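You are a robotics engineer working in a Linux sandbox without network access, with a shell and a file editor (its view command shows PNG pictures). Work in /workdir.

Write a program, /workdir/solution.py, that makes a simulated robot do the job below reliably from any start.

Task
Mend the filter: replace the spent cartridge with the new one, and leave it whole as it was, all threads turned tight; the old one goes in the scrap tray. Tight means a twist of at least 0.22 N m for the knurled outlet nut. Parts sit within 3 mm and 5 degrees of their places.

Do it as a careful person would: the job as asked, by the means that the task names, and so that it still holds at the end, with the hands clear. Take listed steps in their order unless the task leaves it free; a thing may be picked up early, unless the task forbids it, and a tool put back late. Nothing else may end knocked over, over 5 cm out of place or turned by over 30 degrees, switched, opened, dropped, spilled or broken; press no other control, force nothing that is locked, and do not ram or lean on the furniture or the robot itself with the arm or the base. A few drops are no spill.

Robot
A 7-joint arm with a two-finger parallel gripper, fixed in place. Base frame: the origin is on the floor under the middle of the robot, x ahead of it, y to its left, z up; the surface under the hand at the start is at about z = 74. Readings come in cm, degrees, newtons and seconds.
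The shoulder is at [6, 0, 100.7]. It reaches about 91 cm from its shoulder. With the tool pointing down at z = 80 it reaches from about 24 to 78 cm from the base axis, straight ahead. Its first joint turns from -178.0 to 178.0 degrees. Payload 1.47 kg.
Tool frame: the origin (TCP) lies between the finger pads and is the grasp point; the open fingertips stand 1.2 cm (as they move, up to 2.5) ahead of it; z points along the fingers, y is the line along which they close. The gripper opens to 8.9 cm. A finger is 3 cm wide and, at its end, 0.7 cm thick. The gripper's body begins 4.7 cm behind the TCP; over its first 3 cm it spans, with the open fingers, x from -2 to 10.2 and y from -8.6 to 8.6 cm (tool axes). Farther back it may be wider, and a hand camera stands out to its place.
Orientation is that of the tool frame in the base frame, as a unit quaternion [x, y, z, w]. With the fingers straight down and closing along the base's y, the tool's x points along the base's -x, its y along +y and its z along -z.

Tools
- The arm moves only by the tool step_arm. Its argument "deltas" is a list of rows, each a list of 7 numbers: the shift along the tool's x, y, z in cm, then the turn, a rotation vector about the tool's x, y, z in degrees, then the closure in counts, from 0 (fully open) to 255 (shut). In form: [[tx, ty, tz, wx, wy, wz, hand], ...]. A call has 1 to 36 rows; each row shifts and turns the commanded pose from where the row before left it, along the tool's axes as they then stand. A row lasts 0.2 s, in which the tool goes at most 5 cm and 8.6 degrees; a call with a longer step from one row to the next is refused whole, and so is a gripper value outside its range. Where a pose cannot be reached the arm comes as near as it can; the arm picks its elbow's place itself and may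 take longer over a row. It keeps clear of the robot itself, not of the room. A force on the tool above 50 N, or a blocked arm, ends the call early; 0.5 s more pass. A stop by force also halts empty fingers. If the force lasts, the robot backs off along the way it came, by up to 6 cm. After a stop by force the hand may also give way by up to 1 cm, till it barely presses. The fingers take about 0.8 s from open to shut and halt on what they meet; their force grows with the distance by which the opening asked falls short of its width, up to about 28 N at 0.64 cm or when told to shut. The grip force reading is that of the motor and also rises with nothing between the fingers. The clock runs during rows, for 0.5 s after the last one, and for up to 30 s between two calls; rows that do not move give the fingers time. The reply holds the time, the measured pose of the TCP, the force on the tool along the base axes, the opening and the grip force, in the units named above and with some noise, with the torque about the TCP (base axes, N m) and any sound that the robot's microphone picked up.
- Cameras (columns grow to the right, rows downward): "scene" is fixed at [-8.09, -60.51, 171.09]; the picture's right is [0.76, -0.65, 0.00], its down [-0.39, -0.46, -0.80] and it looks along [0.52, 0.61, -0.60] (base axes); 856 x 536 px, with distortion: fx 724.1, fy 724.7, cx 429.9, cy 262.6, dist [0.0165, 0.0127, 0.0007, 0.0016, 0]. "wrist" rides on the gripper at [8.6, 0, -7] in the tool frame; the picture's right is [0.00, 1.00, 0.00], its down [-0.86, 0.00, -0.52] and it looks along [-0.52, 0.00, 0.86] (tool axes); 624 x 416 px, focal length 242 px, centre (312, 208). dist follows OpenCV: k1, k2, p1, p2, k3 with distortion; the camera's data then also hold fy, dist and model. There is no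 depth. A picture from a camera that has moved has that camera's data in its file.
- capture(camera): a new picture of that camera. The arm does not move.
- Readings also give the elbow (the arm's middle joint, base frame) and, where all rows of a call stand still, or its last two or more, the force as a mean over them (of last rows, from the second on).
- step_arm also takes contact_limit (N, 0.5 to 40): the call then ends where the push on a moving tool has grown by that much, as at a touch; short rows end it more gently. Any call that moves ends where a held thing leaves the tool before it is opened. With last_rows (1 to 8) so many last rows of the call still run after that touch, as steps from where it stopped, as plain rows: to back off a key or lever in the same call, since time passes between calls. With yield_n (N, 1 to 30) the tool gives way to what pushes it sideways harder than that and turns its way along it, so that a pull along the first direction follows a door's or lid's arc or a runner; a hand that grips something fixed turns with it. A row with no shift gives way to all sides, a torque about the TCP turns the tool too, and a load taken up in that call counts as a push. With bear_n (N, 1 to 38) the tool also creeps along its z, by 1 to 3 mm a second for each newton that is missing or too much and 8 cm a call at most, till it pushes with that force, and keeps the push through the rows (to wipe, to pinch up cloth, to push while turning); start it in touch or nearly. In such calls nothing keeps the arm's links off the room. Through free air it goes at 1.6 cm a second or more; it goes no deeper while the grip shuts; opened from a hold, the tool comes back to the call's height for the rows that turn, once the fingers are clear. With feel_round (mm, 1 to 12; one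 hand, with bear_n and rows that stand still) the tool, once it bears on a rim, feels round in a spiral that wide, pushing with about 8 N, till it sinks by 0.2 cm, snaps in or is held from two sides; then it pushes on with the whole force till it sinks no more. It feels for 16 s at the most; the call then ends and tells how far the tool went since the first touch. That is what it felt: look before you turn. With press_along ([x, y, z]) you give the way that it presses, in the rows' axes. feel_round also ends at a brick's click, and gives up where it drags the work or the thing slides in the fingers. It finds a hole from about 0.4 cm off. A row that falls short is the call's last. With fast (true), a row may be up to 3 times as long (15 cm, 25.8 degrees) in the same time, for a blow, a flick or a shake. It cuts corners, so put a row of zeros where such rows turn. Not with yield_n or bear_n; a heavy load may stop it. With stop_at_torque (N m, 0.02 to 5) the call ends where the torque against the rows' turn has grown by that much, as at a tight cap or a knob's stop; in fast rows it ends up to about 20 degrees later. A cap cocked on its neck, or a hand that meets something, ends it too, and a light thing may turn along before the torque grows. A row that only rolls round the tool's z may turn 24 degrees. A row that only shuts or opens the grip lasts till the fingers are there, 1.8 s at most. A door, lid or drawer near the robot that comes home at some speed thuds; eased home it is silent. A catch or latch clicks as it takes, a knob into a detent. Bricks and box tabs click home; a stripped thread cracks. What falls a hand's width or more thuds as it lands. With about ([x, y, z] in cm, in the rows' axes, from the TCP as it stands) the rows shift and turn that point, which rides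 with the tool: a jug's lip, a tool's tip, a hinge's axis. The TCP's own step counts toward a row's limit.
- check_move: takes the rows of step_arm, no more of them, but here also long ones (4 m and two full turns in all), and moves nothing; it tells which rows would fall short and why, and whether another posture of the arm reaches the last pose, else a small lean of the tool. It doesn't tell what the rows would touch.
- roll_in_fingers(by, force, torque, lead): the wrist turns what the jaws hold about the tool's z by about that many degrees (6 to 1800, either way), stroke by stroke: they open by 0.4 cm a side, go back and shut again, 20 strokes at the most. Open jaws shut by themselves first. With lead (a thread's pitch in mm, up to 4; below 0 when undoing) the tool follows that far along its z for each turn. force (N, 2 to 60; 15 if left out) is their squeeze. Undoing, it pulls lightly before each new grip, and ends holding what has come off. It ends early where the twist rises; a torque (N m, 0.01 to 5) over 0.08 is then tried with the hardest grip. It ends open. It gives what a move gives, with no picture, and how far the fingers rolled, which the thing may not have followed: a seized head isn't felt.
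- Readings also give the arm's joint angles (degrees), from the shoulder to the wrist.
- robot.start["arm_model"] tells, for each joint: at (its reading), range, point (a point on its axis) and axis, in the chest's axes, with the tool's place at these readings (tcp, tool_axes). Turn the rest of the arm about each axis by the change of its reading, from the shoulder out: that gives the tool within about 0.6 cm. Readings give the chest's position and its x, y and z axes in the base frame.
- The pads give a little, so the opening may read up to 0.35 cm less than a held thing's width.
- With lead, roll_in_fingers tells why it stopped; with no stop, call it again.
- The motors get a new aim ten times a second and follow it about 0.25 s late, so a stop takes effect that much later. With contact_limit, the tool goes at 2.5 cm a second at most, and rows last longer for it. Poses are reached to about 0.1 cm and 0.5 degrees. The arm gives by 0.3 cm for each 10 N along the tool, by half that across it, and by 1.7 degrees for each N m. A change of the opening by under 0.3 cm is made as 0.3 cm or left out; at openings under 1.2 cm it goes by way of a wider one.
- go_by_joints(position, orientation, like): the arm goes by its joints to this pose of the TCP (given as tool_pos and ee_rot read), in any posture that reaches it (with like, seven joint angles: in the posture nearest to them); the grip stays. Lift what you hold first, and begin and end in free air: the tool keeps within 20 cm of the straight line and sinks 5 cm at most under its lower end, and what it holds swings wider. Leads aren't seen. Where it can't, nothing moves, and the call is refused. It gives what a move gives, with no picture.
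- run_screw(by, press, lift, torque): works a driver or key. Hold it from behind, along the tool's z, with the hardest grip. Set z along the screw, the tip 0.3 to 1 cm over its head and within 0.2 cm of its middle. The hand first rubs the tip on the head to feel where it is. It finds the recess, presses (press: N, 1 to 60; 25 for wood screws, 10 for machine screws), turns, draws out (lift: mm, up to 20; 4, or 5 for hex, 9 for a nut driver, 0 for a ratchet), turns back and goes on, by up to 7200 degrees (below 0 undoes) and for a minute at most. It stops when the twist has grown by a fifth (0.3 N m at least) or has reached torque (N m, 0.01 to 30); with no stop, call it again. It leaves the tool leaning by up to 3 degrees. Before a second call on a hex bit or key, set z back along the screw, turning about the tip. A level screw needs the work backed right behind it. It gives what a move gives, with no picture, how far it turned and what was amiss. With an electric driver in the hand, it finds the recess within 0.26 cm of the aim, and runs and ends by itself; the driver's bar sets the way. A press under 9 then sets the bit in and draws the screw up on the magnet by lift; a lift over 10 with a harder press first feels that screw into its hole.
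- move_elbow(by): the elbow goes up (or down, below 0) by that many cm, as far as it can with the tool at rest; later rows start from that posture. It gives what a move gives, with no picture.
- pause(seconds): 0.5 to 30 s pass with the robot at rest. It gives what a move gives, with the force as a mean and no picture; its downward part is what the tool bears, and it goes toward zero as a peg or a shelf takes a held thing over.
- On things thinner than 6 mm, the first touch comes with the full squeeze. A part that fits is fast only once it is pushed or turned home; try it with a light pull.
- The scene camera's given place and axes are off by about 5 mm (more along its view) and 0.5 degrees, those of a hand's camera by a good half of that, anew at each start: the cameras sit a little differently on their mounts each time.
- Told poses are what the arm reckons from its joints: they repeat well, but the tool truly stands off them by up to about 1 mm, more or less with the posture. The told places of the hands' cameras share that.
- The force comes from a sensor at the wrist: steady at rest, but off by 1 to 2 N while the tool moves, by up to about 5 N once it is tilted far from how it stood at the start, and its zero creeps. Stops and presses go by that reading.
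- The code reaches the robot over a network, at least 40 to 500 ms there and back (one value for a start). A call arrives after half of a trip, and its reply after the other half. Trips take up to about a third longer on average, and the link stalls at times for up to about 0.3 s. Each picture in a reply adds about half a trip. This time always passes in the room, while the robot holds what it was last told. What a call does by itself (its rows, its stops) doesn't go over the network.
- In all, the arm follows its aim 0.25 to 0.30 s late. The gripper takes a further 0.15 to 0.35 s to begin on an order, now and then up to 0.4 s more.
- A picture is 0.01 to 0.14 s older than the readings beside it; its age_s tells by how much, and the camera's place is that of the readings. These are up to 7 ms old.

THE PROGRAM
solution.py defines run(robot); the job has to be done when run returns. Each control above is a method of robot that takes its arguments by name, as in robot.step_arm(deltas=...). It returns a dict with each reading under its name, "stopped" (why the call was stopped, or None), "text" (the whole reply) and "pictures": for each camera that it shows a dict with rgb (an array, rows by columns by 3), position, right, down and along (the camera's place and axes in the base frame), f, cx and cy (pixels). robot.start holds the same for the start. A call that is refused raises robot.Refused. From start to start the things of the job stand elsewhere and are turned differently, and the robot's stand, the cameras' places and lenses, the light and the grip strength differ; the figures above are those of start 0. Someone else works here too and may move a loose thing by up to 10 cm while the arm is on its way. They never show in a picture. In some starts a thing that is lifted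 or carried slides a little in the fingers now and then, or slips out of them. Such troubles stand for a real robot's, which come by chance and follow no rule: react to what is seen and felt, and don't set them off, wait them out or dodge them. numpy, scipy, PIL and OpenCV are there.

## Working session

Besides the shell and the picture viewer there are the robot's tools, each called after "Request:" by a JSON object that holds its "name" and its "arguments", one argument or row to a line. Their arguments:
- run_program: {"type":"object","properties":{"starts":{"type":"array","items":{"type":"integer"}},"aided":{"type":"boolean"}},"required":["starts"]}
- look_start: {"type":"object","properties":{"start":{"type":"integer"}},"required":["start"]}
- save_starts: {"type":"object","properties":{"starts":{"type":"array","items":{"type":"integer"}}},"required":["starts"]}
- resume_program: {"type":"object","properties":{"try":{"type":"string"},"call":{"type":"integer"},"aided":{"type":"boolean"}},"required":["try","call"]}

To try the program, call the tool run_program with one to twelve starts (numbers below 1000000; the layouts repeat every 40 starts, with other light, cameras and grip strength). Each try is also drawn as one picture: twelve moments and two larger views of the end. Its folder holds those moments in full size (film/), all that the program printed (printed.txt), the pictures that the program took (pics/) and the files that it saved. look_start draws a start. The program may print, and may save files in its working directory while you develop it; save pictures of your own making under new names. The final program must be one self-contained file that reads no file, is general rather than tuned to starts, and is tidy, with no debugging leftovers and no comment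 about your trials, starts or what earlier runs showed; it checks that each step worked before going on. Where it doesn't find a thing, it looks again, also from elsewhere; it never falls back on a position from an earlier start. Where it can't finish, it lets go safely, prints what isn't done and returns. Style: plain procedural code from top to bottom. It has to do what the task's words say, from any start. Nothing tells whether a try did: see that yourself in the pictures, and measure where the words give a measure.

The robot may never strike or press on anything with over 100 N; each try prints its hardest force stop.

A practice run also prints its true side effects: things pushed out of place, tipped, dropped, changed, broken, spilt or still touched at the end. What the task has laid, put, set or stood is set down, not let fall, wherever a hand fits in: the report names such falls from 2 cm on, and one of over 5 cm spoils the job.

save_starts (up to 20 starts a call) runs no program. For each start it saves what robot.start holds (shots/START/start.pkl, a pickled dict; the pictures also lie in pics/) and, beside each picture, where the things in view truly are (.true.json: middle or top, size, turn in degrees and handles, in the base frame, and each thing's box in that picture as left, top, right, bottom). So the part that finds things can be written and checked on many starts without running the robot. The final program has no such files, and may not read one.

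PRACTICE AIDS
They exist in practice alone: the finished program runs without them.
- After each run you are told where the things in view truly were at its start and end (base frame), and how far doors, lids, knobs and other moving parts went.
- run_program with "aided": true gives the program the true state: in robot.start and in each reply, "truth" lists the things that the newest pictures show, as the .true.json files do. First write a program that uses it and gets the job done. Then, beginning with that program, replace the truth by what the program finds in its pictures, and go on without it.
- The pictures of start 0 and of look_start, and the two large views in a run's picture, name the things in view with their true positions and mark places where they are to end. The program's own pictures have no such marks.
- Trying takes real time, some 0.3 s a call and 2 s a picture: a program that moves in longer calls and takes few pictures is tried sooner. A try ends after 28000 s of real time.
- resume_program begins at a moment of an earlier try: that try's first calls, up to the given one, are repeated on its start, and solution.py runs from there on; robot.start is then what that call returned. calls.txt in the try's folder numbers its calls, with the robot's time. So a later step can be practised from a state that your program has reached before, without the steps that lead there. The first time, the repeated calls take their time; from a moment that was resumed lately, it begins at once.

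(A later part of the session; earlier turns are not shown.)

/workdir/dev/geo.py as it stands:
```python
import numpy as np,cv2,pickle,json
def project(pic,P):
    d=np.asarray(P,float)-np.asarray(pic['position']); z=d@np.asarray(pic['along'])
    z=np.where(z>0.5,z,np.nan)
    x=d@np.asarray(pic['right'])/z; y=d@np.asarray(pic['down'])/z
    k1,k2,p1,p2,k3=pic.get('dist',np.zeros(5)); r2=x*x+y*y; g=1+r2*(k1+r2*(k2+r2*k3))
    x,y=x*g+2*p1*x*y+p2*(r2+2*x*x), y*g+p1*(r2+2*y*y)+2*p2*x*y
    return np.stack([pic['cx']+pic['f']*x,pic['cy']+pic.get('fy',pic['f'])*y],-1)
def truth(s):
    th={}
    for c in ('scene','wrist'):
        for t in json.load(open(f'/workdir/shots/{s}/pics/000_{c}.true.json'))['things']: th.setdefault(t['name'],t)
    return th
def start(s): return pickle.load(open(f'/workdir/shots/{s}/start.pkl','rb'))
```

```bash
cd /workdir && cat src/f_handle.py src/g_run.py; cat dev/build.sh; cat dev/debug.py
```

```text
# ---------------------------------------------------------------- handling parts

def close_on(part):
    """Grip a part that stands between the fingers, and let the tool give way to its side push."""
    unloaded = force()
    set_gap(2 * part.radius - (0.5 if part is NUT else 0.33))
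    if arm.reply["finger_force"] < 5 or abs(arm.reply["finger_gap"] - 2 * part.radius) > 0.45:
        raise Mishap(f"the fingers did not close on the {part.name} as they should")
    arm.held = part
    arm.offset = tool_turn().T @ (part.centre - tool_point())
    arm.offset[1] = 0
    arm.spindle = tool_turn().T @ part.axis
    for _ in range(3):
        push = at_height(force() - unloaded, 0)
        if np.linalg.norm(push) < 2.5:
            break
        move(shifted(arm.aim, np.clip(0.014 * push, -0.15, 0.15)))


def see_held():
    """Measure how the upright part sits in the fingers; gives the picture and how far it has slid."""
    part, view = arm.held, photo()
    expected = tool_point() + tool_turn() @ arm.offset
    fit = see_upright(view, part, expected, 0.6)
    free = see_upright(view, part, expected, 0.6, 0.5)
    if free.score < 0.6:
        free = see_upright(view, part, expected - 1.2 * UP, 1.4, 1.8)
    if abs(free.centre[2] - expected[2]) > 0.45 and free.score > fit.score:
        fit = free
    if fit.score < 0.45:
        return view, np.inf
    arm.offset = tool_turn().T @ (fit.centre - tool_point())
    return view, np.linalg.norm(fit.centre - expected)


def foot_height():
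    """The height of the held part's lowest point."""
    return (tool_point() + tool_turn() @ arm.offset)[2] - hang(arm.held, tool_turn() @ arm.spindle)


def lower_to(z, step, touch):
    """Lower the held part till its foot is at a height; True if nothing was touched."""
    return foot_height() <= z or move(shifted(arm.aim, UP * (z - foot_height())), step, touch)


def let_go():
    """Open the fingers where they are, note where the part is left and rise clear of it."""
    part, arm.held = arm.held, None
    part.centre, part.axis = tool_point() + tool_turn() @ arm.offset, tool_turn() @ arm.spindle
    set_gap(opening(part))
    move(shifted(arm.aim, 4 * UP), 1.0)


def pick_up(part):
    """Grasp a loose part and lift it; gives the lean at which to let it go."""
    plan = plan_grasp(part)
    part.misses += 1
    set_gap(plan.gap)
    for stop in plan.path:
        go(stop)
    go(shifted(plan.grasp, (5 if part is HOUSING else 3.5) * UP))
    fit = see_loose(photo(), part, part.centre, 1.5)
    if fit and fit.score > 0.5 and abs(fit.axis @ part.axis) > 0.97:
        part.centre, part.axis = fit.centre, fit.axis * np.sign(fit.axis @ part.axis)
    elif part.misses < 2:
        raise Mishap(f"the {part.name} is not where it was")
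    grasp = grasp_pose(part, part.centre, part.axis, plan.grasp.heading, plan.grasp.lean)
    go(raised(grasp, arm.aim.point[2]))
    if not move(grasp, 0.4, 5) and arm.aim.point[2] > grasp.point[2] + 0.6:
        raise Mishap(f"the fingers met something over the {part.name}")
    close_on(part)
    part.misses = 0
    for stop in plan.path[::-1]:
        go(shifted(stop, at_height(grasp.point - plan.grasp.point, 0)), 2.0)
    return plan.final


def draw_off(part):
    """Grasp the top part on the rod and lift it off."""
    grasp = grasp_pose(part, part.centre, UP, outward(bench.rod), LEAN)
    set_gap(opening(part))
    go(raised(grasp, travel_height(None)))
    if not move(grasp, 0.6, 5) and arm.aim.point[2] > grasp.point[2] + 0.4:
        raise Mishap(f"the fingers met something over the {part.name}")
    settle(grasp.point)
    close_on(part)
    part.on_rod = False
    lift_clear()


def lift_clear():
    """Lift the held part till its foot is seen to be over the rod's end."""
    for _ in range(8):
        short = ROD_TIP + 1.3 - foot_height()
        if short > 0.3:
            unloaded = force()
            if not move(shifted(arm.aim, short * UP), 0.5, 12):
                move(shifted(arm.aim, np.clip(0.014 * (force() - unloaded), -0.15, 0.15)))
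        elif see_held()[1] == np.inf:
            go(shifted(arm.aim, 3 * UP), 1.0)
            return
        elif foot_height() > ROD_TIP + 0.8:
            return
    raise Mishap(f"the {arm.held.name} does not come off the rod")


def set_down(spot, heading, lean):
    """Carry the held part over a spot, lower it till it touches and let it go."""
    goal = pose(at_height(spot, max(arm.aim.point[2], travel_height(arm.held))), heading, lean)
    goal = shifted(goal, -at_height(goal.turn @ arm.offset, 0))
    go(goal, 2.0)
    if (goal.turn @ arm.spindle)[2] > 0.99 and lean == working_lean(arm.held):
        see_held()
    floor = floor_at(spot)
    if not lower_to(floor + 4.0, 1.0, 5) or (not lower_to(floor + 0.8, 0.3, 4) and foot_height() > floor + 2.0):
        bench.taken.append(spot)
        raise Mishap("something is in the way at the place")
    lower_to(floor - 1.0, 0.12, 3)
    let_go()


def park(lean):
    """Set the held part down on a free spot; with no lean it stays lying, its top turned outward."""
    part = arm.held
    spot = free_spot(part, arm.aim.lean if lean is None else lean, lean is None)
    heading = outward(spot)
    if lean is None:
        lean = np.clip(np.degrees(np.arcsin(arm.spindle[2] * np.sign(arm.spindle[0]))), -30, 57)
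        heading += 0 if part.two_way or arm.spindle[0] > 0 else np.copysign(140, arm.aim.heading - heading)
    set_down(spot, heading, lean)


def centre_over_rod():
    """Bring the held part's hole over the rod's end. False if the part sits badly in the fingers."""
    part = arm.held
    goal = pose(at_height(bench.rod, arm.aim.point[2]), outward(bench.rod), working_lean(part))
    go(shifted(goal, -at_height(goal.turn @ arm.offset, 0)), 2.0)
    view, slid = see_held()
    if slid > 0.6:
        return False
    target = bench.rod
    if part is not NUT:
        end = see_upright(view, ROD_END, bench.rod, 0.25)
        if end.score > 0.75 and apart(end.centre, bench.rod) < 0.3:
            target = end.centre
    settle(target - tool_turn() @ arm.offset)
    return True


def give_way(unloaded, count):
    """After a catch: press lightly, then rise and step the way that the push points, or else try round."""
    move(shifted(arm.aim, -0.1 * UP))
    push = at_height(force() - unloaded, 0)
    if np.linalg.norm(push) > 1.5:
        aside = 0.08 * push / np.linalg.norm(push)
    else:
        aside = (0.08 + 0.025 * count) * level(137 * count)
    move(shifted(arm.aim, 0.35 * UP))
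    move(shifted(arm.aim, aside))


def thread_on(part):
    """Lower the held part down the rod to its seat, giving way where it rubs or catches."""
    unloaded, catches = force(), 0
    for z, step, touch in ((ROD_TIP - 0.8, 0.12, 4), (part.seat + 1.3, 0.25, 8), (part.seat - 0.9, 0.1, 6)):
        while not lower_to(z, step, touch) and foot_height() > part.seat + 0.75:
            catches += 1
            if catches > 12:
                raise Mishap(f"the {part.name} does not go down the rod")
            give_way(unloaded, catches)
    let_go()
    part.on_rod = True


# ---------------------------------------------------------------- the nut

def hand_round_nut():
    """Set the open fingers round the nut on the rod, pointing straight down."""
    goal = pose(NUT.centre + 1.55 * UP, outward(bench.rod), 0)
    set_gap(opening(NUT))
    go(raised(goal, travel_height(None)))
    if not move(goal, 0.4, 5):
        raise Mishap("the fingers met something over the nut")
    settle(goal.point)


def roll(**options):
    """Turn the nut stroke by stroke; gives why that stopped."""
    arm.reply = arm.robot.roll_in_fingers(**options)
    take_up_pose()
    return arm.reply["stopped"] or ""


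def unscrew_nut():
    """Turn the nut off the rod and lift it clear."""
    hand_round_nut()
    for by, squeeze in [(-120, 40)] + [(-1800, 20)] * 5:
        if "come off" in roll(by=by, force=squeeze, torque=1.0, lead=-1.5):
            break
    else:
        raise Mishap("the nut does not come off")
    NUT.centre = at_height(bench.rod, tool_point()[2] - 1.8)
    close_on(NUT)
    NUT.on_rod = False
    lift_clear()
    withdraw()


def screw_nut_on():
    """Set the held nut on the rod's end and turn it down."""
    if lower_to(ROD_TIP - 0.7, 0.1, 3):
        raise Mishap("the nut did not meet the rod")
    arm.held, NUT.on_rod, NUT.centre = None, True, bench.rod
    turn_nut_down()


def turn_nut_down():
    """Turn the nut that is between the fingers till its twist rises, and rise clear of it."""
    for _ in range(3):
        if "twist" in roll(by=900, force=15, torque=TIGHT, lead=1.5):
            break
    set_gap(opening(NUT))
    withdraw()


def nut_twist():
    """Turn the seated nut on in small steps with a firm grip; gives the greatest twist that it bore."""
    hand_round_nut()
    unloaded, twist = arm.reply["moment"][2], 0.0
    set_gap(2.2)
    for _ in range(30):
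        move(pose(arm.aim.point, arm.aim.heading - 0.6, 0))
        twist = max(twist, arm.reply["moment"][2] - unloaded)
        if twist > TIGHT:
            break
    set_gap(opening(NUT))
    rise()
    return twist


# ---------------------------------------------------------------- the job

def free_hand():
    """Set down what is held and get the hand clear."""
    for _ in range(3):
        try:
            if arm.held:
                rise()
                park(arm.aim.lean)
            set_gap(max(arm.reply["finger_gap"], 5.7))
            rise()
            return
        except Mishap as mishap:
            print(mishap)
    raise Stuck("the hand does not get clear")


def insist(step, *arguments):
    """Repeat a step till it reports that its work is done."""
    for _ in range(14):
        try:
            if step(*arguments) is not False:
                return
        except Mishap as mishap:
            print(f"{mishap}; looking again")
            free_hand()
    raise Stuck("a step keeps going wrong")


def take(part):
    """Take a part from where it was found; gives the lean at which to let it go."""
    if not part.on_rod:
        return pick_up(part)
    if part is NUT:
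        unscrew_nut()
    else:
        draw_off(part)
    return working_lean(part)


def put_aside(part):
    """Get a part to stand on the table, out of the hand's way."""
    locate(part)
    if not part.on_rod and part.axis[2] > 0.5 and room(work_poses(part), 6, surface(part, part.centre, UP)) > 1:
        return True
    park(take(part))
    return False


def put_in_tray(part):
    """Get a part into the scrap tray."""
    find_tray()
    locate(part)
    if not part.on_rod and within(part.centre, bench.tray, 5.2, 3.7):
        return True
    lean = take(part)
    if lean != LEAN:
        park(lean)
    else:
        find_tray()
        set_down(bench.tray.middle, outward(bench.tray.middle), LEAN)
    return False


def put_on_rod(part):
    """Get a part into its seat on the rod."""
    locate(part)
    if part.on_rod and part.centre[2] < seat_centre(part)[2] + 0.1:
        return True
    if part is NUT and part.on_rod:
        hand_round_nut()
        turn_nut_down()
        return False
    ready = part.on_rod or (part.axis[2] > 0.5 and part.flat)
    lean = take(part)
    if not (ready and lean == working_lean(part) and centre_over_rod()):
        park(lean)
    elif part is NUT:
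        screw_nut_on()
    else:
        thread_on(part)
    return False


def tighten():
    """Make sure that the nut is tight."""
    NUT.centre = seat_centre(NUT)
    twist = nut_twist()
    print(f"the nut bears a twist of {twist:.2f} N m")
    if twist < TIGHT - 0.05:
        hand_round_nut()
        turn_nut_down()
        return False
    return True


def give_up():
    """Lower what is held onto whatever is under it, let it go and take the hand up."""
    try:
        if arm.held:
            lower_to(TABLE - 1.0, 0.3, 4)
            let_go()
    except Mishap as mishap:
        print(mishap)
    set_gap(8.9)
    rise()


def run(robot):
    arm.robot, arm.reply, arm.held, arm.closure, arm.camera_error = robot, robot.start, None, 0, np.zeros(3)
    arm.aim = pose(tool_point(), 0, 0)
    take_up_pose()
    bench.tray, bench.back, bench.taken = None, np.zeros((0, 3)), []
    for part in PARTS:
        part.centre, part.axis, part.on_rod = None, UP, part is not NEW
    steps = [("find the filter", find_filter), ("find the tray", find_tray), ("find the nut's axis", calibrate),
             ("find the new cartridge", locate, NEW)]
    steps += [(f"take off the {part.name}", put_aside, part) for part in (NUT, HOUSING, PLEATED, MINERAL, MESH)]
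    steps += [("put the spent cartridge in the tray", put_in_tray, SPENT)]
    steps += [(f"fit the {part.name}", put_on_rod, part) for part in (NEW, MESH, MINERAL, PLEATED, HOUSING, NUT)]
    steps += [("tighten the nut", tighten), ("check the tray", put_in_tray, SPENT), ("take the hand away", withdraw)]
    try:
        while steps:
            insist(*steps[0][1:])
            steps.pop(0)
        print("the filter is mended")
    except (Stuck, robot.Refused) as reason:
        print(f"stopped: {reason}; not done:", ", ".join(step[0] for step in steps))
        give_up()
#!/bin/bash
# build.sh [final | sabot SEED P MAX]
cat /workdir/src/[a-z]_*.py > /workdir/solution.py
[ "$1" = final ] || cat /workdir/dev/debug.py >> /workdir/solution.py
[ "$1" = sabot ] && { cat /workdir/dev/sabot.py; echo "SEED=$2; PDROP=$3; MAXDROP=$4"; } >> /workdir/solution.py
python3 -m py_compile /workdir/solution.py && wc -l /workdir/solution.py


# ======== development only
import time as _time
np.set_printoptions(precision=2, suppress=True, linewidth=170)
_N={'knurled outlet nut':NUT,'filter housing':HOUSING,'pleated ring':PLEATED,'mineral ring':MINERAL,'mesh ring':MESH,'spent cartridge':SPENT,'new cartridge':NEW}
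_log=open('log.txt','w'); _pics=[0]; _depth=[0]
def _s(x):
    if isinstance(x,SimpleNamespace):
        if hasattr(x,'name'): return x.name
        if hasattr(x,'rgb'): return 'view%s'%getattr(x,'n','')
        if hasattr(x,'score'): return 'fit%s ax%s s%.2f sup%.2f hue%.2f'%(x.centre,x.axis,x.score,x.support,x.hue)
        if hasattr(x,'lean'): return 'pose%s h%.0f l%.0f'%(x.point,x.heading,x.lean)
        if hasattr(x,'grasp'): return 'plan %s path%d gap%.1f final%s'%(_s(x.grasp),len(x.path),x.gap,x.final)
        return str({k:_s(v) for k,v in vars(x).items()})
    if isinstance(x,(tuple,list)): return '('+', '.join(_s(v) for v in x[:4])+')'
    if isinstance(x,float): return '%.2f'%x
    return str(x)
def _w(t): _log.write('%7.1f '%arm.reply['t']+' '*_depth[0]+t+'\n'); _log.flush()
def _wrap(name,enter=False):
    f=globals()[name]
    def g(*a,**k):
        if enter: _w('> '+name+' '+' '.join(map(_s,a))); _depth[0]+=1
        try: r=f(*a,**k)
        except Exception as e:
            if not getattr(e,'_seen',0): _w('!! %s %r'%(name,e)); e._seen=1
            raise
        finally: _depth[0]-=enter
        if name=='photo': _pics[0]+=1; r.n=_pics[0]; _dump(r)
        elif name in('move','set_gap','roll','go_home'):
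            p=arm.reply; _w('%s %s %s -> %s F%s M%.2f gap%.2f/%.0f J%s E%.0f %s'%(name,' '.join(map(_s,a)),k or '',np.array(p['tool_pos']),np.array(p['force']),p['moment'][2],p['finger_gap'],p['finger_force'],np.round(p['joint angles']).astype(int),(p['elbow']-at_height(SHOULDER,0))@level(outward(tool_point())+90),(p['stopped'] or '')[:150]+(' HEARD '+p['text'].split('heard')[1][:40].split('\n')[0] if 'heard' in p['text'] else '')))
        elif not enter or r is not None: _w('%s %s -> %s'%(name,'' if enter else ' '.join(map(_s,a)),_s(r)))
        return r
    globals()[name]=g
import pickle as _pk
_last=[None]
_prep=prepare
def prepare(picture,shift=0.0):
    _last[0]=(picture,shift); return _prep(picture,shift)
def _dump(v):
    pic,shift=_last[0]; pic={k:x for k,x in pic.items()}; pic['rgb']=cv2.imencode('.png',pic['rgb'])[1]
    _pk.dump(dict(pic=pic,shift=shift,bench=dict(vars(bench)),parts={p.name:(p.centre,p.axis,p.on_rod) for p in PARTS}),open('v%03d.pkl'%v.n,'wb'))
for _n in 'move set_gap roll go_home photo see_upright see_loose see_tray closed_end_match plan_grasp free_spot reachable see_held nut_twist'.split(): _wrap(_n)
for _n in 'find_filter calibrate find_tray locate look_closely pick_up draw_off lift_clear set_down centre_over_rod thread_on unscrew_nut screw_nut_on turn_nut_down free_hand put_aside put_in_tray put_on_rod tighten'.split(): _wrap(_n,True)
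```

```bash
cd /workdir && ls runs | tail -30; cat dev/lg.sh dev/last.sh dev/crops.py dev/ed.py dev/sabot.py; cat dev/vt.py
```

```text
016_start20
016_start21
016_start25
016_start30
016_start32
016_start34
017_start41
017_start43
017_start44
017_start45
017_start46
017_start47
017_start48
017_start49
017_start50
017_start57
017_start67
017_start72
018_start0
018_start10
018_start13
018_start19
018_start23
018_start26
018_start28
018_start3
018_start32
018_start35
018_start36
018_start7
#!/bin/bash
# lg.sh run from to : compact log
awk -v a=$2 -v b=$3 '$1>=a && $1<=b' /workdir/runs/$1/log.txt | sed 's/stopped in row \([0-9]*\): the force on the tool changed.*/STOP\1/; s/ax\[0. 0. 1.\] //; s/  */ /g; s/\[ /[/g; s/ \]/]/g' | cut -c1-${4:-170}
#!/bin/bash
# last.sh run pattern before after : log around first match
n=$(grep -n "$2" /workdir/runs/$1/log.txt | head -1 | cut -d: -f1); sed -n "$((n-$3)),$((n+$4))p" /workdir/runs/$1/log.txt | sed 's/  */ /g; s/J\[[^]]*\]//; s/\[ /[/g; s/ \]/]/g; s/ (\[.*\])//; s/stopped in row \([0-9]*\): the force on the tool changed.*/STOP\1/; s/sup.*hue.*//' | grep -v "^ *[0-9.]* >\|${5:-XXXX}" | cut -c1-170
# crops.py run out view:x,y,z ...   (crop around a point, with the last logged fit drawn)
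import sys,pickle,cv2,re,numpy as np
sys.path.insert(0,'/workdir/dev')
ns={}; exec(''.join(open(f).read() for f in sorted(__import__('glob').glob('/workdir/src/[a-z]_*.py'))),ns); globals().update(ns)
def loadv(run,n):
    d=pickle.load(open(f'/workdir/runs/{run}/v{n:03d}.pkl','rb')); pic=dict(d['pic']); pic['rgb']=cv2.imdecode(pic['rgb'],1)
    vars(bench).update(d['bench'])
    for p in PARTS: p.centre,p.axis,p.on_rod=d['parts'][p.name]
    v=prepare(pic,d['shift']); v.raw=pic['rgb']; return v
def crop(v,c,half=3.2,size=240,fits=()):
    u=project(v,np.array(c,float)); r=half*v.focal[0]/np.linalg.norm(v.eye-c); k=size/2/r
    M=np.array([[k,0,size/2-k*u[0]],[0,k,size/2-k*u[1]]]); im=cv2.warpAffine(v.raw,M,(size,size),flags=cv2.INTER_CUBIC)[...,::-1].copy()
    for part,cen,ax,col in fits:
        pts,_,sh=outline(v,part,np.array([cen],float),np.array([ax],float),40)
        for p in project(v,pts[sh]): cv2.circle(im,tuple(int(x) for x in (M@[*p,1])),1,col,-1)
    return im
def sheet(ims,out,cols=5):
    ims=ims+[ims[0]*0]*(-len(ims)%cols); cv2.imwrite(out,np.vstack([np.hstack(ims[i:i+cols]) for i in range(0,len(ims),cols)]))
def logfit(run,n):
    for l in open(f'/workdir/runs/{run}/log.txt'):
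        m=re.search(r'see_(?:loose|upright) view%d ([a-z\' ]+) \[.*fit\[([^]]*)\] ax\[([^]]*)\] s(\S+)'%n,l)
        if m: return {p.name:p for p in PARTS+[ROD_END]}[m[1]],np.array(m[2].split(),float),np.array(m[3].split(),float),m[4]
if __name__=='__main__':
    run,out=sys.argv[1:3]; ims=[]
    for n in map(int,sys.argv[3:]):
        f=logfit(run,n)
        if not f: continue
        v=loadv(run,n); im=crop(v,f[1],max(3.2,f[0].height*.75),fits=[(f[0],f[1],f[2],(0,0,255))]); cv2.putText(im,'%d s%s'%(n,f[3]),(4,16),0,.5,(0,255,255),1); ims.append(im)
    sheet(ims,out)
A,B,C,D,E_,F,G=[f'/workdir/src/{x}.py' for x in 'a_head b_vision c_arm d_plan e_find f_handle g_run'.split()]
def sub(f,a,b):
    s=open(f).read(); assert s.count(a)==1,(f,a,s.count(a)); open(f,'w').write(s.replace(a,b))
def put(f,name,text):
    """replace top-level def name by text"""
    import re
    s=open(f).read(); i=s.index('def %s('%name); m=re.search(r'\n\n\n(?=\S)|\n*\Z',s[i:]); open(f,'w').write(s[:i]+text.strip('\n')+s[i+m.start():])


# ======== development only: the test drops parts itself, to practise the recovery
_rng=[None]; _drops=[0]; _send=send; _TRUE={}
def send(rows,**options):
    if _rng[0] is None: _rng[0]=np.random.default_rng(int(arm.robot.start['pictures']['wrist']['rgb'].sum())+SEED)
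    r=_rng[0]; span=np.abs(np.array(rows)[:,:3]).sum()
    if arm.held and span>3 and _drops[0]<MAXDROP and tool_point()[2]>76 and r.random()<PDROP*min(1,span/10) and not (options and np.array(rows)[0,2]>0 and tool_point()[2]<84):
        _drops[0]+=1; k=r.integers(len(rows)); rows=[list(x) for x in rows[:k+5]]
        for x in rows[k:]: x[6]=max(0,arm.closure-22)
        _w('SABOTAGE %s row %d'%(arm.held.name,k))
        _send(rows+[[0]*6+[rows[-1][6]]]*4); _send([[0]*6+[arm.closure]]*4)
        return 'dropped'
    return _send(rows,**options)
_photo=photo
def photo(camera='wrist'):
    class R:
        def __init__(s,r): s.r=r
        def __getattr__(s,k): return getattr(s.r,k)
        def capture(s,**k):
            x=s.r.capture(**k); t=x.get('truth') or []
            for q in (t.get('things',[]) if isinstance(t,dict) else t):
                if q['name'] in _N and 'centre' in q:
                    now=(q['centre'],q.get('tilt'))
                    if q['centre'][2]<80 and abs(_N[q['name']].height/2+74-q['centre'][2])>.15 or (q.get('tilt') or 0)>5 or _N[q['name']].centre is not None and apart(_N[q['name']].centre,q['centre'])>1.5 and not arm.held:
                        if _TRUE.get(q['name'])!=now: _w('TRUTH %s %s tilt %s yaw %s'%(q['name'],*now,q.get('yaw')))
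                        _TRUE[q['name']]=now
            return x
    real=arm.robot; arm.robot=R(real)
    try: return _photo(camera)
    finally: arm.robot=real
import pickle,glob,time,sys,numpy as np
import geo
exec(''.join(open(f).read() for f in sorted(glob.glob('/workdir/src/[a-z]_*.py'))))
np.set_printoptions(precision=2,suppress=True,linewidth=170)
NAMES={'knurled outlet nut':NUT,'filter housing':HOUSING,'pleated ring':PLEATED,'mineral ring':MINERAL,'mesh ring':MESH,'spent cartridge':SPENT,'new cartridge':NEW}
SHORT={n[:5]:n for n in NAMES}
def load(f):
    d=pickle.load(open(f,'rb')); return prepare(d['pic']),d
def short(f): return f.split('runs/')[1].replace('snap_','').replace('_wrist','').replace('_start','s')[:-4].ljust(28)
def draw(view,part,centre,axis,im=None,col=(255,255,0),k=1):
    if im is None: im=cv2.resize(np.clip(view.rgb,0,255).astype(np.uint8),None,fx=k,fy=k,interpolation=cv2.INTER_CUBIC)
    p,s,sh=outline(view,part,centre[None],axis[None],32)
    for q in project(view,p[sh]): cv2.circle(im,tuple(int(round((v+.5)*k-.5)) for v in q),1,col,-1)
    return im
def setbench(F,back=None):
    bench.rod=at_height(F,ROD_TIP); bench.ahead=level(outward(bench.rod)); bench.left=level(outward(bench.rod)+90); bench.back=np.zeros((0,3)) if back is None else back
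bench.tray=None
```

```bash
cd /workdir && diff <(sed -n '/^def see_on_rod/,/^def closed_end/p' dev/sol_017.py) <(sed -n '/^def see_on_rod/,/^def closed_end/p' src/e_find.py); diff <(sed '/development only/,$d' dev/sol_017.py) <(cat src/[a-z]_*.py) | head -150
```

```text
1308,1309d1307
< 
< 
```

```bash
cd /workdir && cmp dev/sol_017.py <(cat src/[a-z]_*.py dev/debug.py); ls -la dev/sol_*; sed -n '/^def see_on_rod/,/^def closed_end/p' dev/sol_017.py; grep -n "see_on_rod\|lift" dev/sol_016.py | head
```

```text
-rw-r--r-- 1 agent agent 57316 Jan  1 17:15 dev/sol_016.py
-rw-r--r-- 1 agent agent 59034 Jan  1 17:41 dev/sol_017.py
def see_on_rod(view, part):
    """The part's middle if it is on the rod, in its seat or stuck above it, else None."""
    seat = seat_centre(part)
    doubt = {"outlet nut": 0.5, "housing": 0.6, "pleated ring": 0.9}.get(part.name, 1.5)  # of the height as seen
    for lift in np.arange(0.2, ROD_TIP - part.seat + 0.7, 1.4):
        fit = see_upright(view, part, seat + lift * UP, 0.4, 0.7)
        over = fit.centre[2] - seat[2]
        if fit.score > 0.55 + 0.1 * (lift > 2) and apart(fit.centre, bench.rod) < 0.45 and over > -0.6:
            return seat + UP * (over - 0.3) * (over > doubt)
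    return None


def closed_end_match(view, centre, axis):
280:    lifts = np.arange(-round(rise / step / 4), round(rise / step / 4) + 1) * step * 4
281:    centres = np.concatenate([grid(centre + sight * lift, reach, step).reshape(-1, 3) for lift in lifts])
829:def see_on_rod(view, part):
831:    for lift, rise_by in ((0.2, 0.6), (1.6, 1.0)):
832:        fit = see_upright(view, part, seat_centre(part) + lift * UP, 0.4, rise_by)
878:        fit = see_on_rod(look_from(bench.rod, travel_height(None) + 11.1), part)
959:    """Grasp a loose part and lift it; gives the lean at which to let it go."""
982:    """Grasp the top part on the rod and lift it off."""
993:    lift_clear()
996:def lift_clear():
```

```bash
cd /workdir && grep -n "SABOTAGE\|TRUTH\|!!" runs/018_start19/log.txt | cut -c1-170 | tail -32; echo; dev/last.sh 018_start19 "did not close" 30 2 "move\|set_gap"
```

```text
51:  258.2   SABOTAGE outlet nut row 27
52:  267.4   !! move Mishap('the outlet nut slipped out')
62:  277.1    TRUTH knurled outlet nut [58.9, 24.7, 75.4] tilt 126 yaw 125.0
95:  336.0    TRUTH knurled outlet nut [52.0, 24.9, 75.6] tilt 90 yaw 159.0
105:  348.2   !! pick_up Mishap('the outlet nut is not where it was')
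276:  564.1    SABOTAGE mesh ring row 9
277:  570.4    !! move Mishap('the mesh ring slipped out')
306:  597.8   SABOTAGE mesh ring row 3
307:  603.2   !! move Mishap('the mesh ring slipped out')
318:  616.1    TRUTH mesh ring [65.0, -16.3, 74.6] tilt 0 yaw -115.0
360:  666.9   TRUTH spent cartridge [57.5, 4.8, 76.2] tilt 0 yaw -101.0
386:  688.6   SABOTAGE new cartridge row 4
387:  693.8   !! move Mishap('the new cartridge slipped out')
395:  698.6    TRUTH new cartridge [47.5, 68.1, 76.1] tilt 90 yaw -67.0
452:  764.8   !! locate Mishap('the new cartridge was not found')
472:  784.2   !! draw_off Mishap('the fingers did not close on the new cartridge as they should')
493:  804.3   !! draw_off Mishap('the fingers did not close on the new cartridge as they should')
514:  824.6   !! draw_off Mishap('the fingers did not close on the new cartridge as they should')
532:  842.3   !! draw_off Mishap('the fingers did not close on the new cartridge as they should')
552:  861.6   !! draw_off Mishap('the fingers did not close on the new cartridge as they should')
573:  886.3   !! draw_off Mishap('the fingers did not close on the new cartridge as they should')
590:  902.5   !! draw_off Mishap('the fingers did not close on the new cartridge as they should')
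607:  918.7   !! draw_off Mishap('the fingers did not close on the new cartridge as they should')
624:  934.9   !! draw_off Mishap('the fingers did not close on the new cartridge as they should')
641:  950.9   !! draw_off Mishap('the fingers did not close on the new cartridge as they should')
658:  967.3   !! draw_off Mishap('the fingers did not close on the new cartridge as they should')
679:  987.0   !! draw_off Mishap('the fingers did not close on the new cartridge as they should')

 760.0 see_loose view61 new cartridge [60.01 18.87 89.15] 6 -> fit[54.12 24.97 76.04] ax[-0.11 0.99 0.] s0.00 
 760.0 look_closely -> False
 762.2 see_loose view62 new cartridge [66.01 12.87 89.15] 6 -> fit[61.91 18.35 76.04] ax[0.95 0.3 0.] s0.08 
 762.2 look_closely -> False
 764.8 see_loose view63 new cartridge [57.44 4.72 74.4] 6 -> fit[61.92 -1.36 76.44] ax[-0.88 0.47 0.] s0.03 
 764.8 look_closely -> False
 764.8 !! locate Mishap('the new cartridge was not found')
 771.1 see_upright view64 new cartridge [66.01 18.87 80.6] 0.40 0.70 -> fit[65.96 18.86 79.68] ax[0. 0. 1.] s0.86 
 771.1 see_upright view64 new cartridge [66.01 18.87 82.] 0.40 0.70 -> fit[65.96 18.86 79.68] ax[0. 0. 1.] s0.86 
 771.1 see_upright view64 new cartridge [66.01 18.87 83.4] 0.40 0.70 -> fit[65.97 19.1 82.23] ax[0. 0. 1.] s0.64 
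 771.1 see_upright view64 new cartridge [66.01 18.87 84.8] 0.40 0.70 -> fit[65.94 18.85 84.28] ax[0. 0. 1.] s0.82 
 784.2 !! draw_off Mishap('the fingers did not close on the new cartridge as they should')
```

```bash
cd /workdir && grep -n "SABOTAGE\|TRUTH\|!!" runs/018_start32/log.txt | cut -c1-170 | tail -22; echo; dev/lg.sh 018_start19 693 765 | grep -v " move \|set_gap"
```

```text
360:  627.9   SABOTAGE spent cartridge row 7
361:  633.4   !! move Mishap('the spent cartridge slipped out')
367:  636.0   TRUTH mesh ring [22.1, -35.4, 74.6] tilt 0 yaw 144.0
368:  636.0   TRUTH spent cartridge [40.9, -38.5, 75.8] tilt 0 yaw -144.0
408:  678.8   TRUTH spent cartridge [42.5, -50.1, 76.2] tilt 0 yaw -151.0
437:  702.0   SABOTAGE new cartridge row 4
438:  706.4   !! move Mishap('the new cartridge slipped out')
447:  716.0   TRUTH new cartridge [22.5, -35.0, 76.0] tilt 90 yaw -174.0
448:  716.0   TRUTH mesh ring [18.2, -35.2, 74.6] tilt 0 yaw 141.0
458:  725.5   !! draw_off Mishap('the fingers did not close on the new cartridge as they should')
478:  744.9   !! draw_off Mishap('the fingers did not close on the new cartridge as they should')
498:  764.2   !! draw_off Mishap('the fingers did not close on the new cartridge as they should')
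515:  781.7   !! draw_off Mishap('the fingers did not close on the new cartridge as they should')
535:  800.8   !! draw_off Mishap('the fingers did not close on the new cartridge as they should')
553:  818.3   !! draw_off Mishap('the fingers did not close on the new cartridge as they should')
571:  835.3   !! draw_off Mishap('the fingers did not close on the new cartridge as they should')
590:  852.9   !! draw_off Mishap('the fingers did not close on the new cartridge as they should')
608:  869.5   !! draw_off Mishap('the fingers did not close on the new cartridge as they should')
624:  886.0   !! draw_off Mishap('the fingers did not close on the new cartridge as they should')
644:  905.8   !! draw_off Mishap('the fingers did not close on the new cartridge as they should')
665:  925.0   !! draw_off Mishap('the fingers did not close on the new cartridge as they should')
685:  944.0   !! draw_off Mishap('the fingers did not close on the new cartridge as they should')

 693.8 > free_hand 
 695.6 > put_on_rod new cartridge
 695.6 > locate new cartridge
 697.7 > look_closely new cartridge [66.49 32.2 74.] 12
 698.6 TRUTH new cartridge [47.5, 68.1, 76.1] tilt 90 yaw -67.0
 698.6 see_loose view45 new cartridge [66.49 32.2 74.] 12 ([54.86 22.59 75.15], [49.79 36.82 79.1], [45.82 16.83 74.85], [39.67 26.74 75.1]) -> fit[55.25 32.94 76.04] ax[
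 698.6 look_closely -> False
 704.4 see_loose view46 new cartridge [58.38 16.47 89.15] 48 ([54.86 22.59 75.15], [49.79 36.82 79.1], [45.82 16.83 74.85], [39.67 26.74 75.1]) -> fit[77.72 -1.88 76.04] 
 708.0 see_loose view47 new cartridge [58.38 16.47 89.15] 48 ([54.86 22.59 75.15], [49.79 36.82 79.1], [45.82 16.83 74.85], [39.67 26.74 75.1]) -> fit[82.11 33.01 76.04] 
 712.9 see_loose view48 new cartridge [58.38 16.47 89.15] 48 ([54.86 22.59 75.15], [49.79 36.82 79.1], [45.82 16.83 74.85], [39.67 26.74 75.1]) -> fit[81.28 25.88 76.04] 
 716.4 see_loose view49 new cartridge [58.38 16.47 89.15] 48 ([54.86 22.59 75.15], [49.79 36.82 79.1], [45.82 16.83 74.85], [39.67 26.74 75.1]) -> fit[78.19 -2.18 76.04] 
 720.4 see_loose view50 new cartridge [58.38 16.47 89.15] 48 ([54.86 22.59 75.15], [49.79 36.82 79.1], [45.82 16.83 74.85], [39.67 26.74 75.1]) -> fit[77.54 -0.51 76.04] 
 724.3 see_loose view51 new cartridge [58.38 16.47 89.15] 48 ([54.86 22.59 75.15], [49.79 36.82 79.1], [45.82 16.83 74.85], [39.67 26.74 75.1]) -> fit[81.17 27.56 76.04] 
 729.9 see_loose view52 new cartridge [58.38 16.47 89.15] 48 ([54.86 22.59 75.15], [49.79 36.82 79.1], [45.82 16.83 74.85], [39.67 26.74 75.1]) -> fit[82.13 33.24 76.04] 
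 737.2 see_loose view53 new cartridge [58.38 16.47 89.15] 48 ([54.86 22.59 75.15], [49.79 36.82 79.1], [45.82 16.83 74.85], [39.67 26.74 75.1]) -> fit[79.49 4.82 76.04] a
 737.2 see_loose view54 new cartridge [58.38 16.47 89.15] 48 ([54.86 22.59 75.15], [49.79 36.82 79.1], [45.82 16.83 74.85], [39.67 26.74 75.1]) -> fit[78.17 -5.38 76.04] 
 737.2 > look_closely new cartridge [78.17 -5.38 76.04] 6
 742.4 see_loose view55 new cartridge [78.17 -5.38 76.04] 6 ([54.86 22.59 75.15], [49.79 36.82 79.1], [45.82 16.83 74.85], [39.67 26.74 75.1]) -> fit[77.63 -4.87 76.04] a
 742.4 look_closely -> False
 742.4 > look_closely new cartridge [79.49 4.82 76.04] 6
 744.9 see_loose view56 new cartridge [79.49 4.82 76.04] 6 ([54.86 22.59 75.15], [49.79 36.82 79.1], [45.82 16.83 74.85], [39.67 26.74 75.1]) -> fit[79.35 4.45 75.8] s0.1
 744.9 look_closely -> False
 744.9 > look_closely new cartridge [82.11 33.01 76.04] 6
 749.2 see_loose view57 new cartridge [82.11 33.01 76.04] 6 ([54.86 22.59 75.15], [49.79 36.82 79.1], [45.82 16.83 74.85], [39.67 26.74 75.1]) -> fit[81.44 32.56 75.8] s0
 749.2 look_closely -> False
 749.2 > look_closely new cartridge [81.28 25.88 76.04] 6
 751.8 see_loose view58 new cartridge [81.28 25.88 76.04] 6 ([54.86 22.59 75.15], [49.79 36.82 79.1], [45.82 16.83 74.85], [39.67 26.74 75.1]) -> fit[80.84 26.19 75.8] s0
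 751.8 look_closely -> False
 751.8 > look_closely new cartridge [72.01 18.87 89.15] 6
 755.5 see_loose view59 new cartridge [72.01 18.87 89.15] 6 ([54.86 22.59 75.15], [49.79 36.82 79.1], [45.82 16.83 74.85], [39.67 26.74 75.1]) -> fit[78.16 13.27 76.04] a
 755.5 look_closely -> False
 755.5 > look_closely new cartridge [66.01 24.87 89.15] 6
 757.6 see_loose view60 new cartridge [66.01 24.87 89.15] 6 ([54.86 22.59 75.15], [49.79 36.82 79.1], [45.82 16.83 74.85], [39.67 26.74 75.1]) -> fit[63.09 26.71 75.8] s0
 757.6 look_closely -> False
 757.6 > look_closely new cartridge [60.01 18.87 89.15] 6
 760.0 see_loose view61 new cartridge [60.01 18.87 89.15] 6 ([54.86 22.59 75.15], [49.79 36.82 79.1], [45.82 16.83 74.85], [39.67 26.74 75.1]) -> fit[54.12 24.97 76.04] a
 760.0 look_closely -> False
 760.0 > look_closely new cartridge [66.01 12.87 89.15] 6
 762.2 see_loose view62 new cartridge [66.01 12.87 89.15] 6 ([54.86 22.59 75.15], [49.79 36.82 79.1], [45.82 16.83 74.85], [39.67 26.74 75.1]) -> fit[61.91 18.35 76.04] a
 762.2 look_closely -> False
 762.2 > look_closely new cartridge [57.44 4.72 74.4] 6
 764.8 see_loose view63 new cartridge [57.44 4.72 74.4] 6 ([54.86 22.59 75.15], [49.79 36.82 79.1], [45.82 16.83 74.85], [39.67 26.74 75.1]) -> fit[61.92 -1.36 76.44] ax[
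 764.8 look_closely -> False
 764.8 !! locate Mishap('the new cartridge was not found')
 764.8 > free_hand 
```

```bash
cd /workdir && for r in runs/01[67]_* runs/018_*; do grep -h "see_upright view[0-9]* \(new cartridge\|spent cartridge\|mesh ring\|mineral ring\|pleated ring\|housing\|outlet nut\) .* 0.40 0.[67]0" $r/log.txt | sed "s|^|$(basename $r) |"; done > /tmp/onrod.txt; wc -l /tmp/onrod.txt; python3 - <<'E'
import re,collections,numpy as np
seat={'new cartridge':80.4,'spent cartridge':80.4,'mesh ring':82.85,'mineral ring':84.6,'pleated ring':86.55,'housing':83.0,'outlet nut':89.25}
d=collections.defaultdict(list)
for l in open('/tmp/onrod.txt'):
    m=re.search(r'^(\S+)\s+(\S+)\s+see_upright view(\d+) ([a-z ]+) \[([^]]*)\].*fit\[([^]]*)\].* s(\S+) sup(\S+) hue(\S+)',l)
    a=np.array(m[5].split(),float); f=np.array(m[6].split(),float)
    if a[2]-seat[m[4]]<0.5 and m[1].startswith(('016','017')): d[m[4]].append((f[2]-seat[m[4]],float(m[7]),np.linalg.norm(f[:2]-a[:2]),float(m[9])))
for k,v in d.items():
    v=np.array(v); print(k,len(v)); 
    for q in (0,5,50,95,100): print('  ',q,np.round(np.percentile(v,q,axis=0),2))
E
```

```text
594 /tmp/onrod.txt
outlet nut 43
   0 [-0.09  0.78  0.01  0.91]
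   5 [-0.04  0.8   0.01  0.91]
   50 [0.   0.87 0.02 0.94]
   95 [0.05 0.9  0.06 0.96]
   100 [0.07 0.91 0.19 0.97]
housing 44
   0 [-0.11  0.89  0.    1.  ]
   5 [-0.08  0.91  0.01  1.  ]
   50 [-0.03  0.95  0.05  1.  ]
   95 [0.01 0.97 0.12 1.  ]
   100 [0.02 0.98 0.12 1.  ]
pleated ring 44
   0 [-0.17  0.83  0.    0.65]
   5 [-0.11  0.83  0.01  0.69]
   50 [0.13 0.86 0.05 0.74]
   95 [0.31 0.89 0.13 0.79]
   100 [0.37 0.89 0.13 0.88]
mineral ring 44
   0 [0.24 0.84 0.   0.84]
   5 [0.26 0.89 0.01 0.88]
   50 [0.41 0.94 0.05 0.9 ]
   95 [0.53 0.97 0.11 0.93]
   100 [0.55 0.98 0.14 0.95]
mesh ring 48
   0 [0.29 0.79 0.01 0.87]
   5 [0.37 0.82 0.02 0.88]
   50 [0.52 0.9  0.08 0.91]
   95 [0.7  0.93 0.15 0.92]
   100 [1.03 0.95 0.2  0.93]
spent cartridge 23
   0 [0.04 0.84 0.   0.9 ]
   5 [0.11 0.86 0.01 0.91]
   50 [0.18 0.92 0.05 0.93]
   95 [0.27 0.94 0.1  0.95]
   100 [0.31 0.94 0.16 0.96]
new cartridge 22
   0 [0.26 0.86 0.04 0.93]
   5 [0.29 0.86 0.04 0.94]
   50 [0.38 0.87 0.09 0.98]
   95 [0.5  0.91 0.14 0.99]
   100 [0.51 0.92 0.17 0.99]
```

```bash
cd /workdir && for s in 3 13 28 26 36; do echo "== $s"; grep -n "SABOTAGE\|TRUTH\|!!" runs/018_start$s/log.txt | cut -c1-150 | awk '!seen[$3$4$5$6$7$8$9$10]++' | tail -7; done; cat dev/kin.py | head -60
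```

```text
== 3
248:  492.3   !! move Mishap('the spent cartridge slipped out')
254:  495.8   TRUTH spent cartridge [82.0, 3.9, 76.1] tilt 90 yaw -2.0
280:  527.4   !! plan_grasp Mishap('there is no room to grasp the spent cartridge')
377:  609.3   !! pick_up Mishap('the fingers did not close on the spent cartridge as they should')
384:  617.0   TRUTH spent cartridge [82.1, 3.9, 76.0] tilt 90 yaw -1.0
453:  677.7   TRUTH spent cartridge [82.0, 3.8, 76.0] tilt 90 yaw -2.0
482:  706.6   TRUTH spent cartridge [82.0, 3.7, 76.0] tilt 90 yaw -4.0
== 13
94:  352.7    TRUTH knurled outlet nut [46.9, -10.2, 75.4] tilt 126 yaw -60.0
122:  408.4   SABOTAGE outlet nut row 5
134:  430.8    TRUTH knurled outlet nut [70.5, 28.8, 75.6] tilt 90 yaw 116.0
203:  530.0   SABOTAGE housing row 7
204:  537.1   !! move Mishap('the housing slipped out')
213:  544.6    TRUTH filter housing [81.3, 36.8, 76.7] tilt 90 yaw -136.0
266:  557.0   !! plan_grasp Mishap('there is no room to grasp the housing')
== 28
92:  305.7   SABOTAGE housing row 9
93:  312.4   !! move Mishap('the housing slipped out')
101:  317.6    TRUTH filter housing [65.1, 13.2, 76.7] tilt 90 yaw -148.0
109:  321.6   !! plan_grasp Mishap('there is no room to grasp the housing')
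== 26
87:  339.0    SABOTAGE housing row 14
88:  346.7    !! move Mishap('the housing slipped out')
162:  450.1   !! locate Mishap('the housing was not found')
== 36
280:  581.2    TRUTH pleated ring [61.2, -18.1, 74.8] tilt 0 yaw -105.0
311:  610.7   SABOTAGE mineral ring row 4
312:  616.1   !! move Mishap('the mineral ring slipped out')
342:  641.8   SABOTAGE mesh ring row 0
343:  646.9   !! move Mishap('the mesh ring slipped out')
391:  709.3   !! plan_grasp Mishap('there is no room to grasp the mesh ring')
597:  973.2   !! locate Mishap('the mesh ring was not found')
import numpy as np
from scipy.spatial.transform import Rotation as Rot
from scipy.optimize import least_squares
from geo import start
from lib0 import frame
d=start(0); M=d['arm_model']; CH=np.array(d['chest position'])
def fk(q):
    R=np.eye(3); t=np.zeros(3); pts=[];ax=[]
    for a,at,p,w in zip(q,M['at'],M['point'],M['axis']):
        p=np.array(p); w=np.array(w)/np.linalg.norm(w)
        pts.append(R@p+t+CH); ax.append(R@w)
        Q=Rot.from_rotvec(w*np.radians(a-at)).as_matrix()
        t=t+R@(p-Q@p); R=R@Q
    return R@np.array(M['tcp'])+t+CH, R@np.array(M['tool_axes']).T, np.array(pts), np.array(ax)
def ik(p,R,q0):
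    def f(q):
        P,Q,_,_=fk(q); return np.r_[P-p,Rot.from_matrix(Q@R.T).as_rotvec()*30,0.001*(q-q0)]
    r=least_squares(f,q0,bounds=np.array(M['range']).T); return r.x,np.linalg.norm(r.fun[:6])
if __name__=='__main__':
    print(fk(np.zeros(7)))
    for tilt in (30,40,51):
      for r in (40,45,50,55,60,65,70,80):
        for z in (76.5,90,102):
            q,e=ik(np.array([6+r,0,z]),frame(0,tilt),np.array([0,20,0,120,0,-20,0.]))
            print(tilt,r,z,np.round(q[[1,3,5]]),round(e,2),np.round(fk(q)[2][[3,5]][:,[0,2]]).ravel(),end=' | ')
        print()
```

```bash
cd /workdir && for r in runs/01[1567]_*; do [ -f $r/log.txt ] && grep -H -A14 "slipped out" $r/log.txt | grep "slipped\|see_loose" | head -3 | sed 's/runs.//; s/log.txt//; s/([^)]*\])//; s/  */ /g' | cut -c1-190; done
```

```text
011_start11/: 388.4 !! move Mishap('the mineral ring slipped out')
011_start11/: 388.4 > recover the mineral ring slipped out
011_start11/- 394.7 see_loose view22 mineral ring [ 48.66 -36.34 74. ] 12 -> fit[ 53.44 -39.82 76.04] ax[ 0.98 -0.2 0. ] s0.79 sup0.79 hue0.92
015_start27/: 394.2 !! move Mishap('the mineral ring slipped out')
015_start27/- 400.4 see_loose view23 mineral ring [65.44 26.8 74. ] 12 -> fit[65.66 26.85 75.1 ] ax[0. 0. 1.] s0.98 sup0.98 hue0.98
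015_start6/: 766.8 !! move Mishap('the mineral ring slipped out')
015_start6/- 774.4 see_loose view49 mineral ring [51.5 36.54 74. ] 12 -> fit[52.73 36.93 75.1 ] ax[0. 0. 1.] s0.97 sup0.97 hue0.85
016_start17/: 543.0 !! move Mishap('the new cartridge slipped out')
016_start17/- 547.5 see_loose view37 new cartridge [62.68 16.28 74. ] 12 -> fit[63.26 18.16 75.8 ] ax[0. 0. 1.] s0.90 sup0.90 hue0.98
016_start17/: 841.9 !! move Mishap('the outlet nut slipped out')
016_start2/: 778.9 !! move Mishap('the outlet nut slipped out')
016_start2/- 790.9 see_loose view57 outlet nut [69.88 -3.2 74. ] 12 -> fit[69.26 -4.31 75.15] ax[0. 0. 1.] s0.93 sup0.93 hue0.99
016_start32/: 453.8 !! move Mishap('the mesh ring slipped out')
016_start32/- 460.1 see_loose view27 mesh ring [ 45.33 -15.98 74. ] 12 -> fit[ 45.39 -18.25 74.65] ax[0. 0. 1.] s0.98 sup0.98 hue0.92
016_start32/: 485.9 !! move Mishap('the spent cartridge slipped out')
017_start49/: 782.7 !! move Mishap('the housing slipped out')
017_start49/- 789.1 see_loose view53 housing [39.36 36.54 74. ] 12 -> fit[39.99 36.82 79.1 ] ax[0. 0. 1.] s0.94 sup0.98 hue0.88
```

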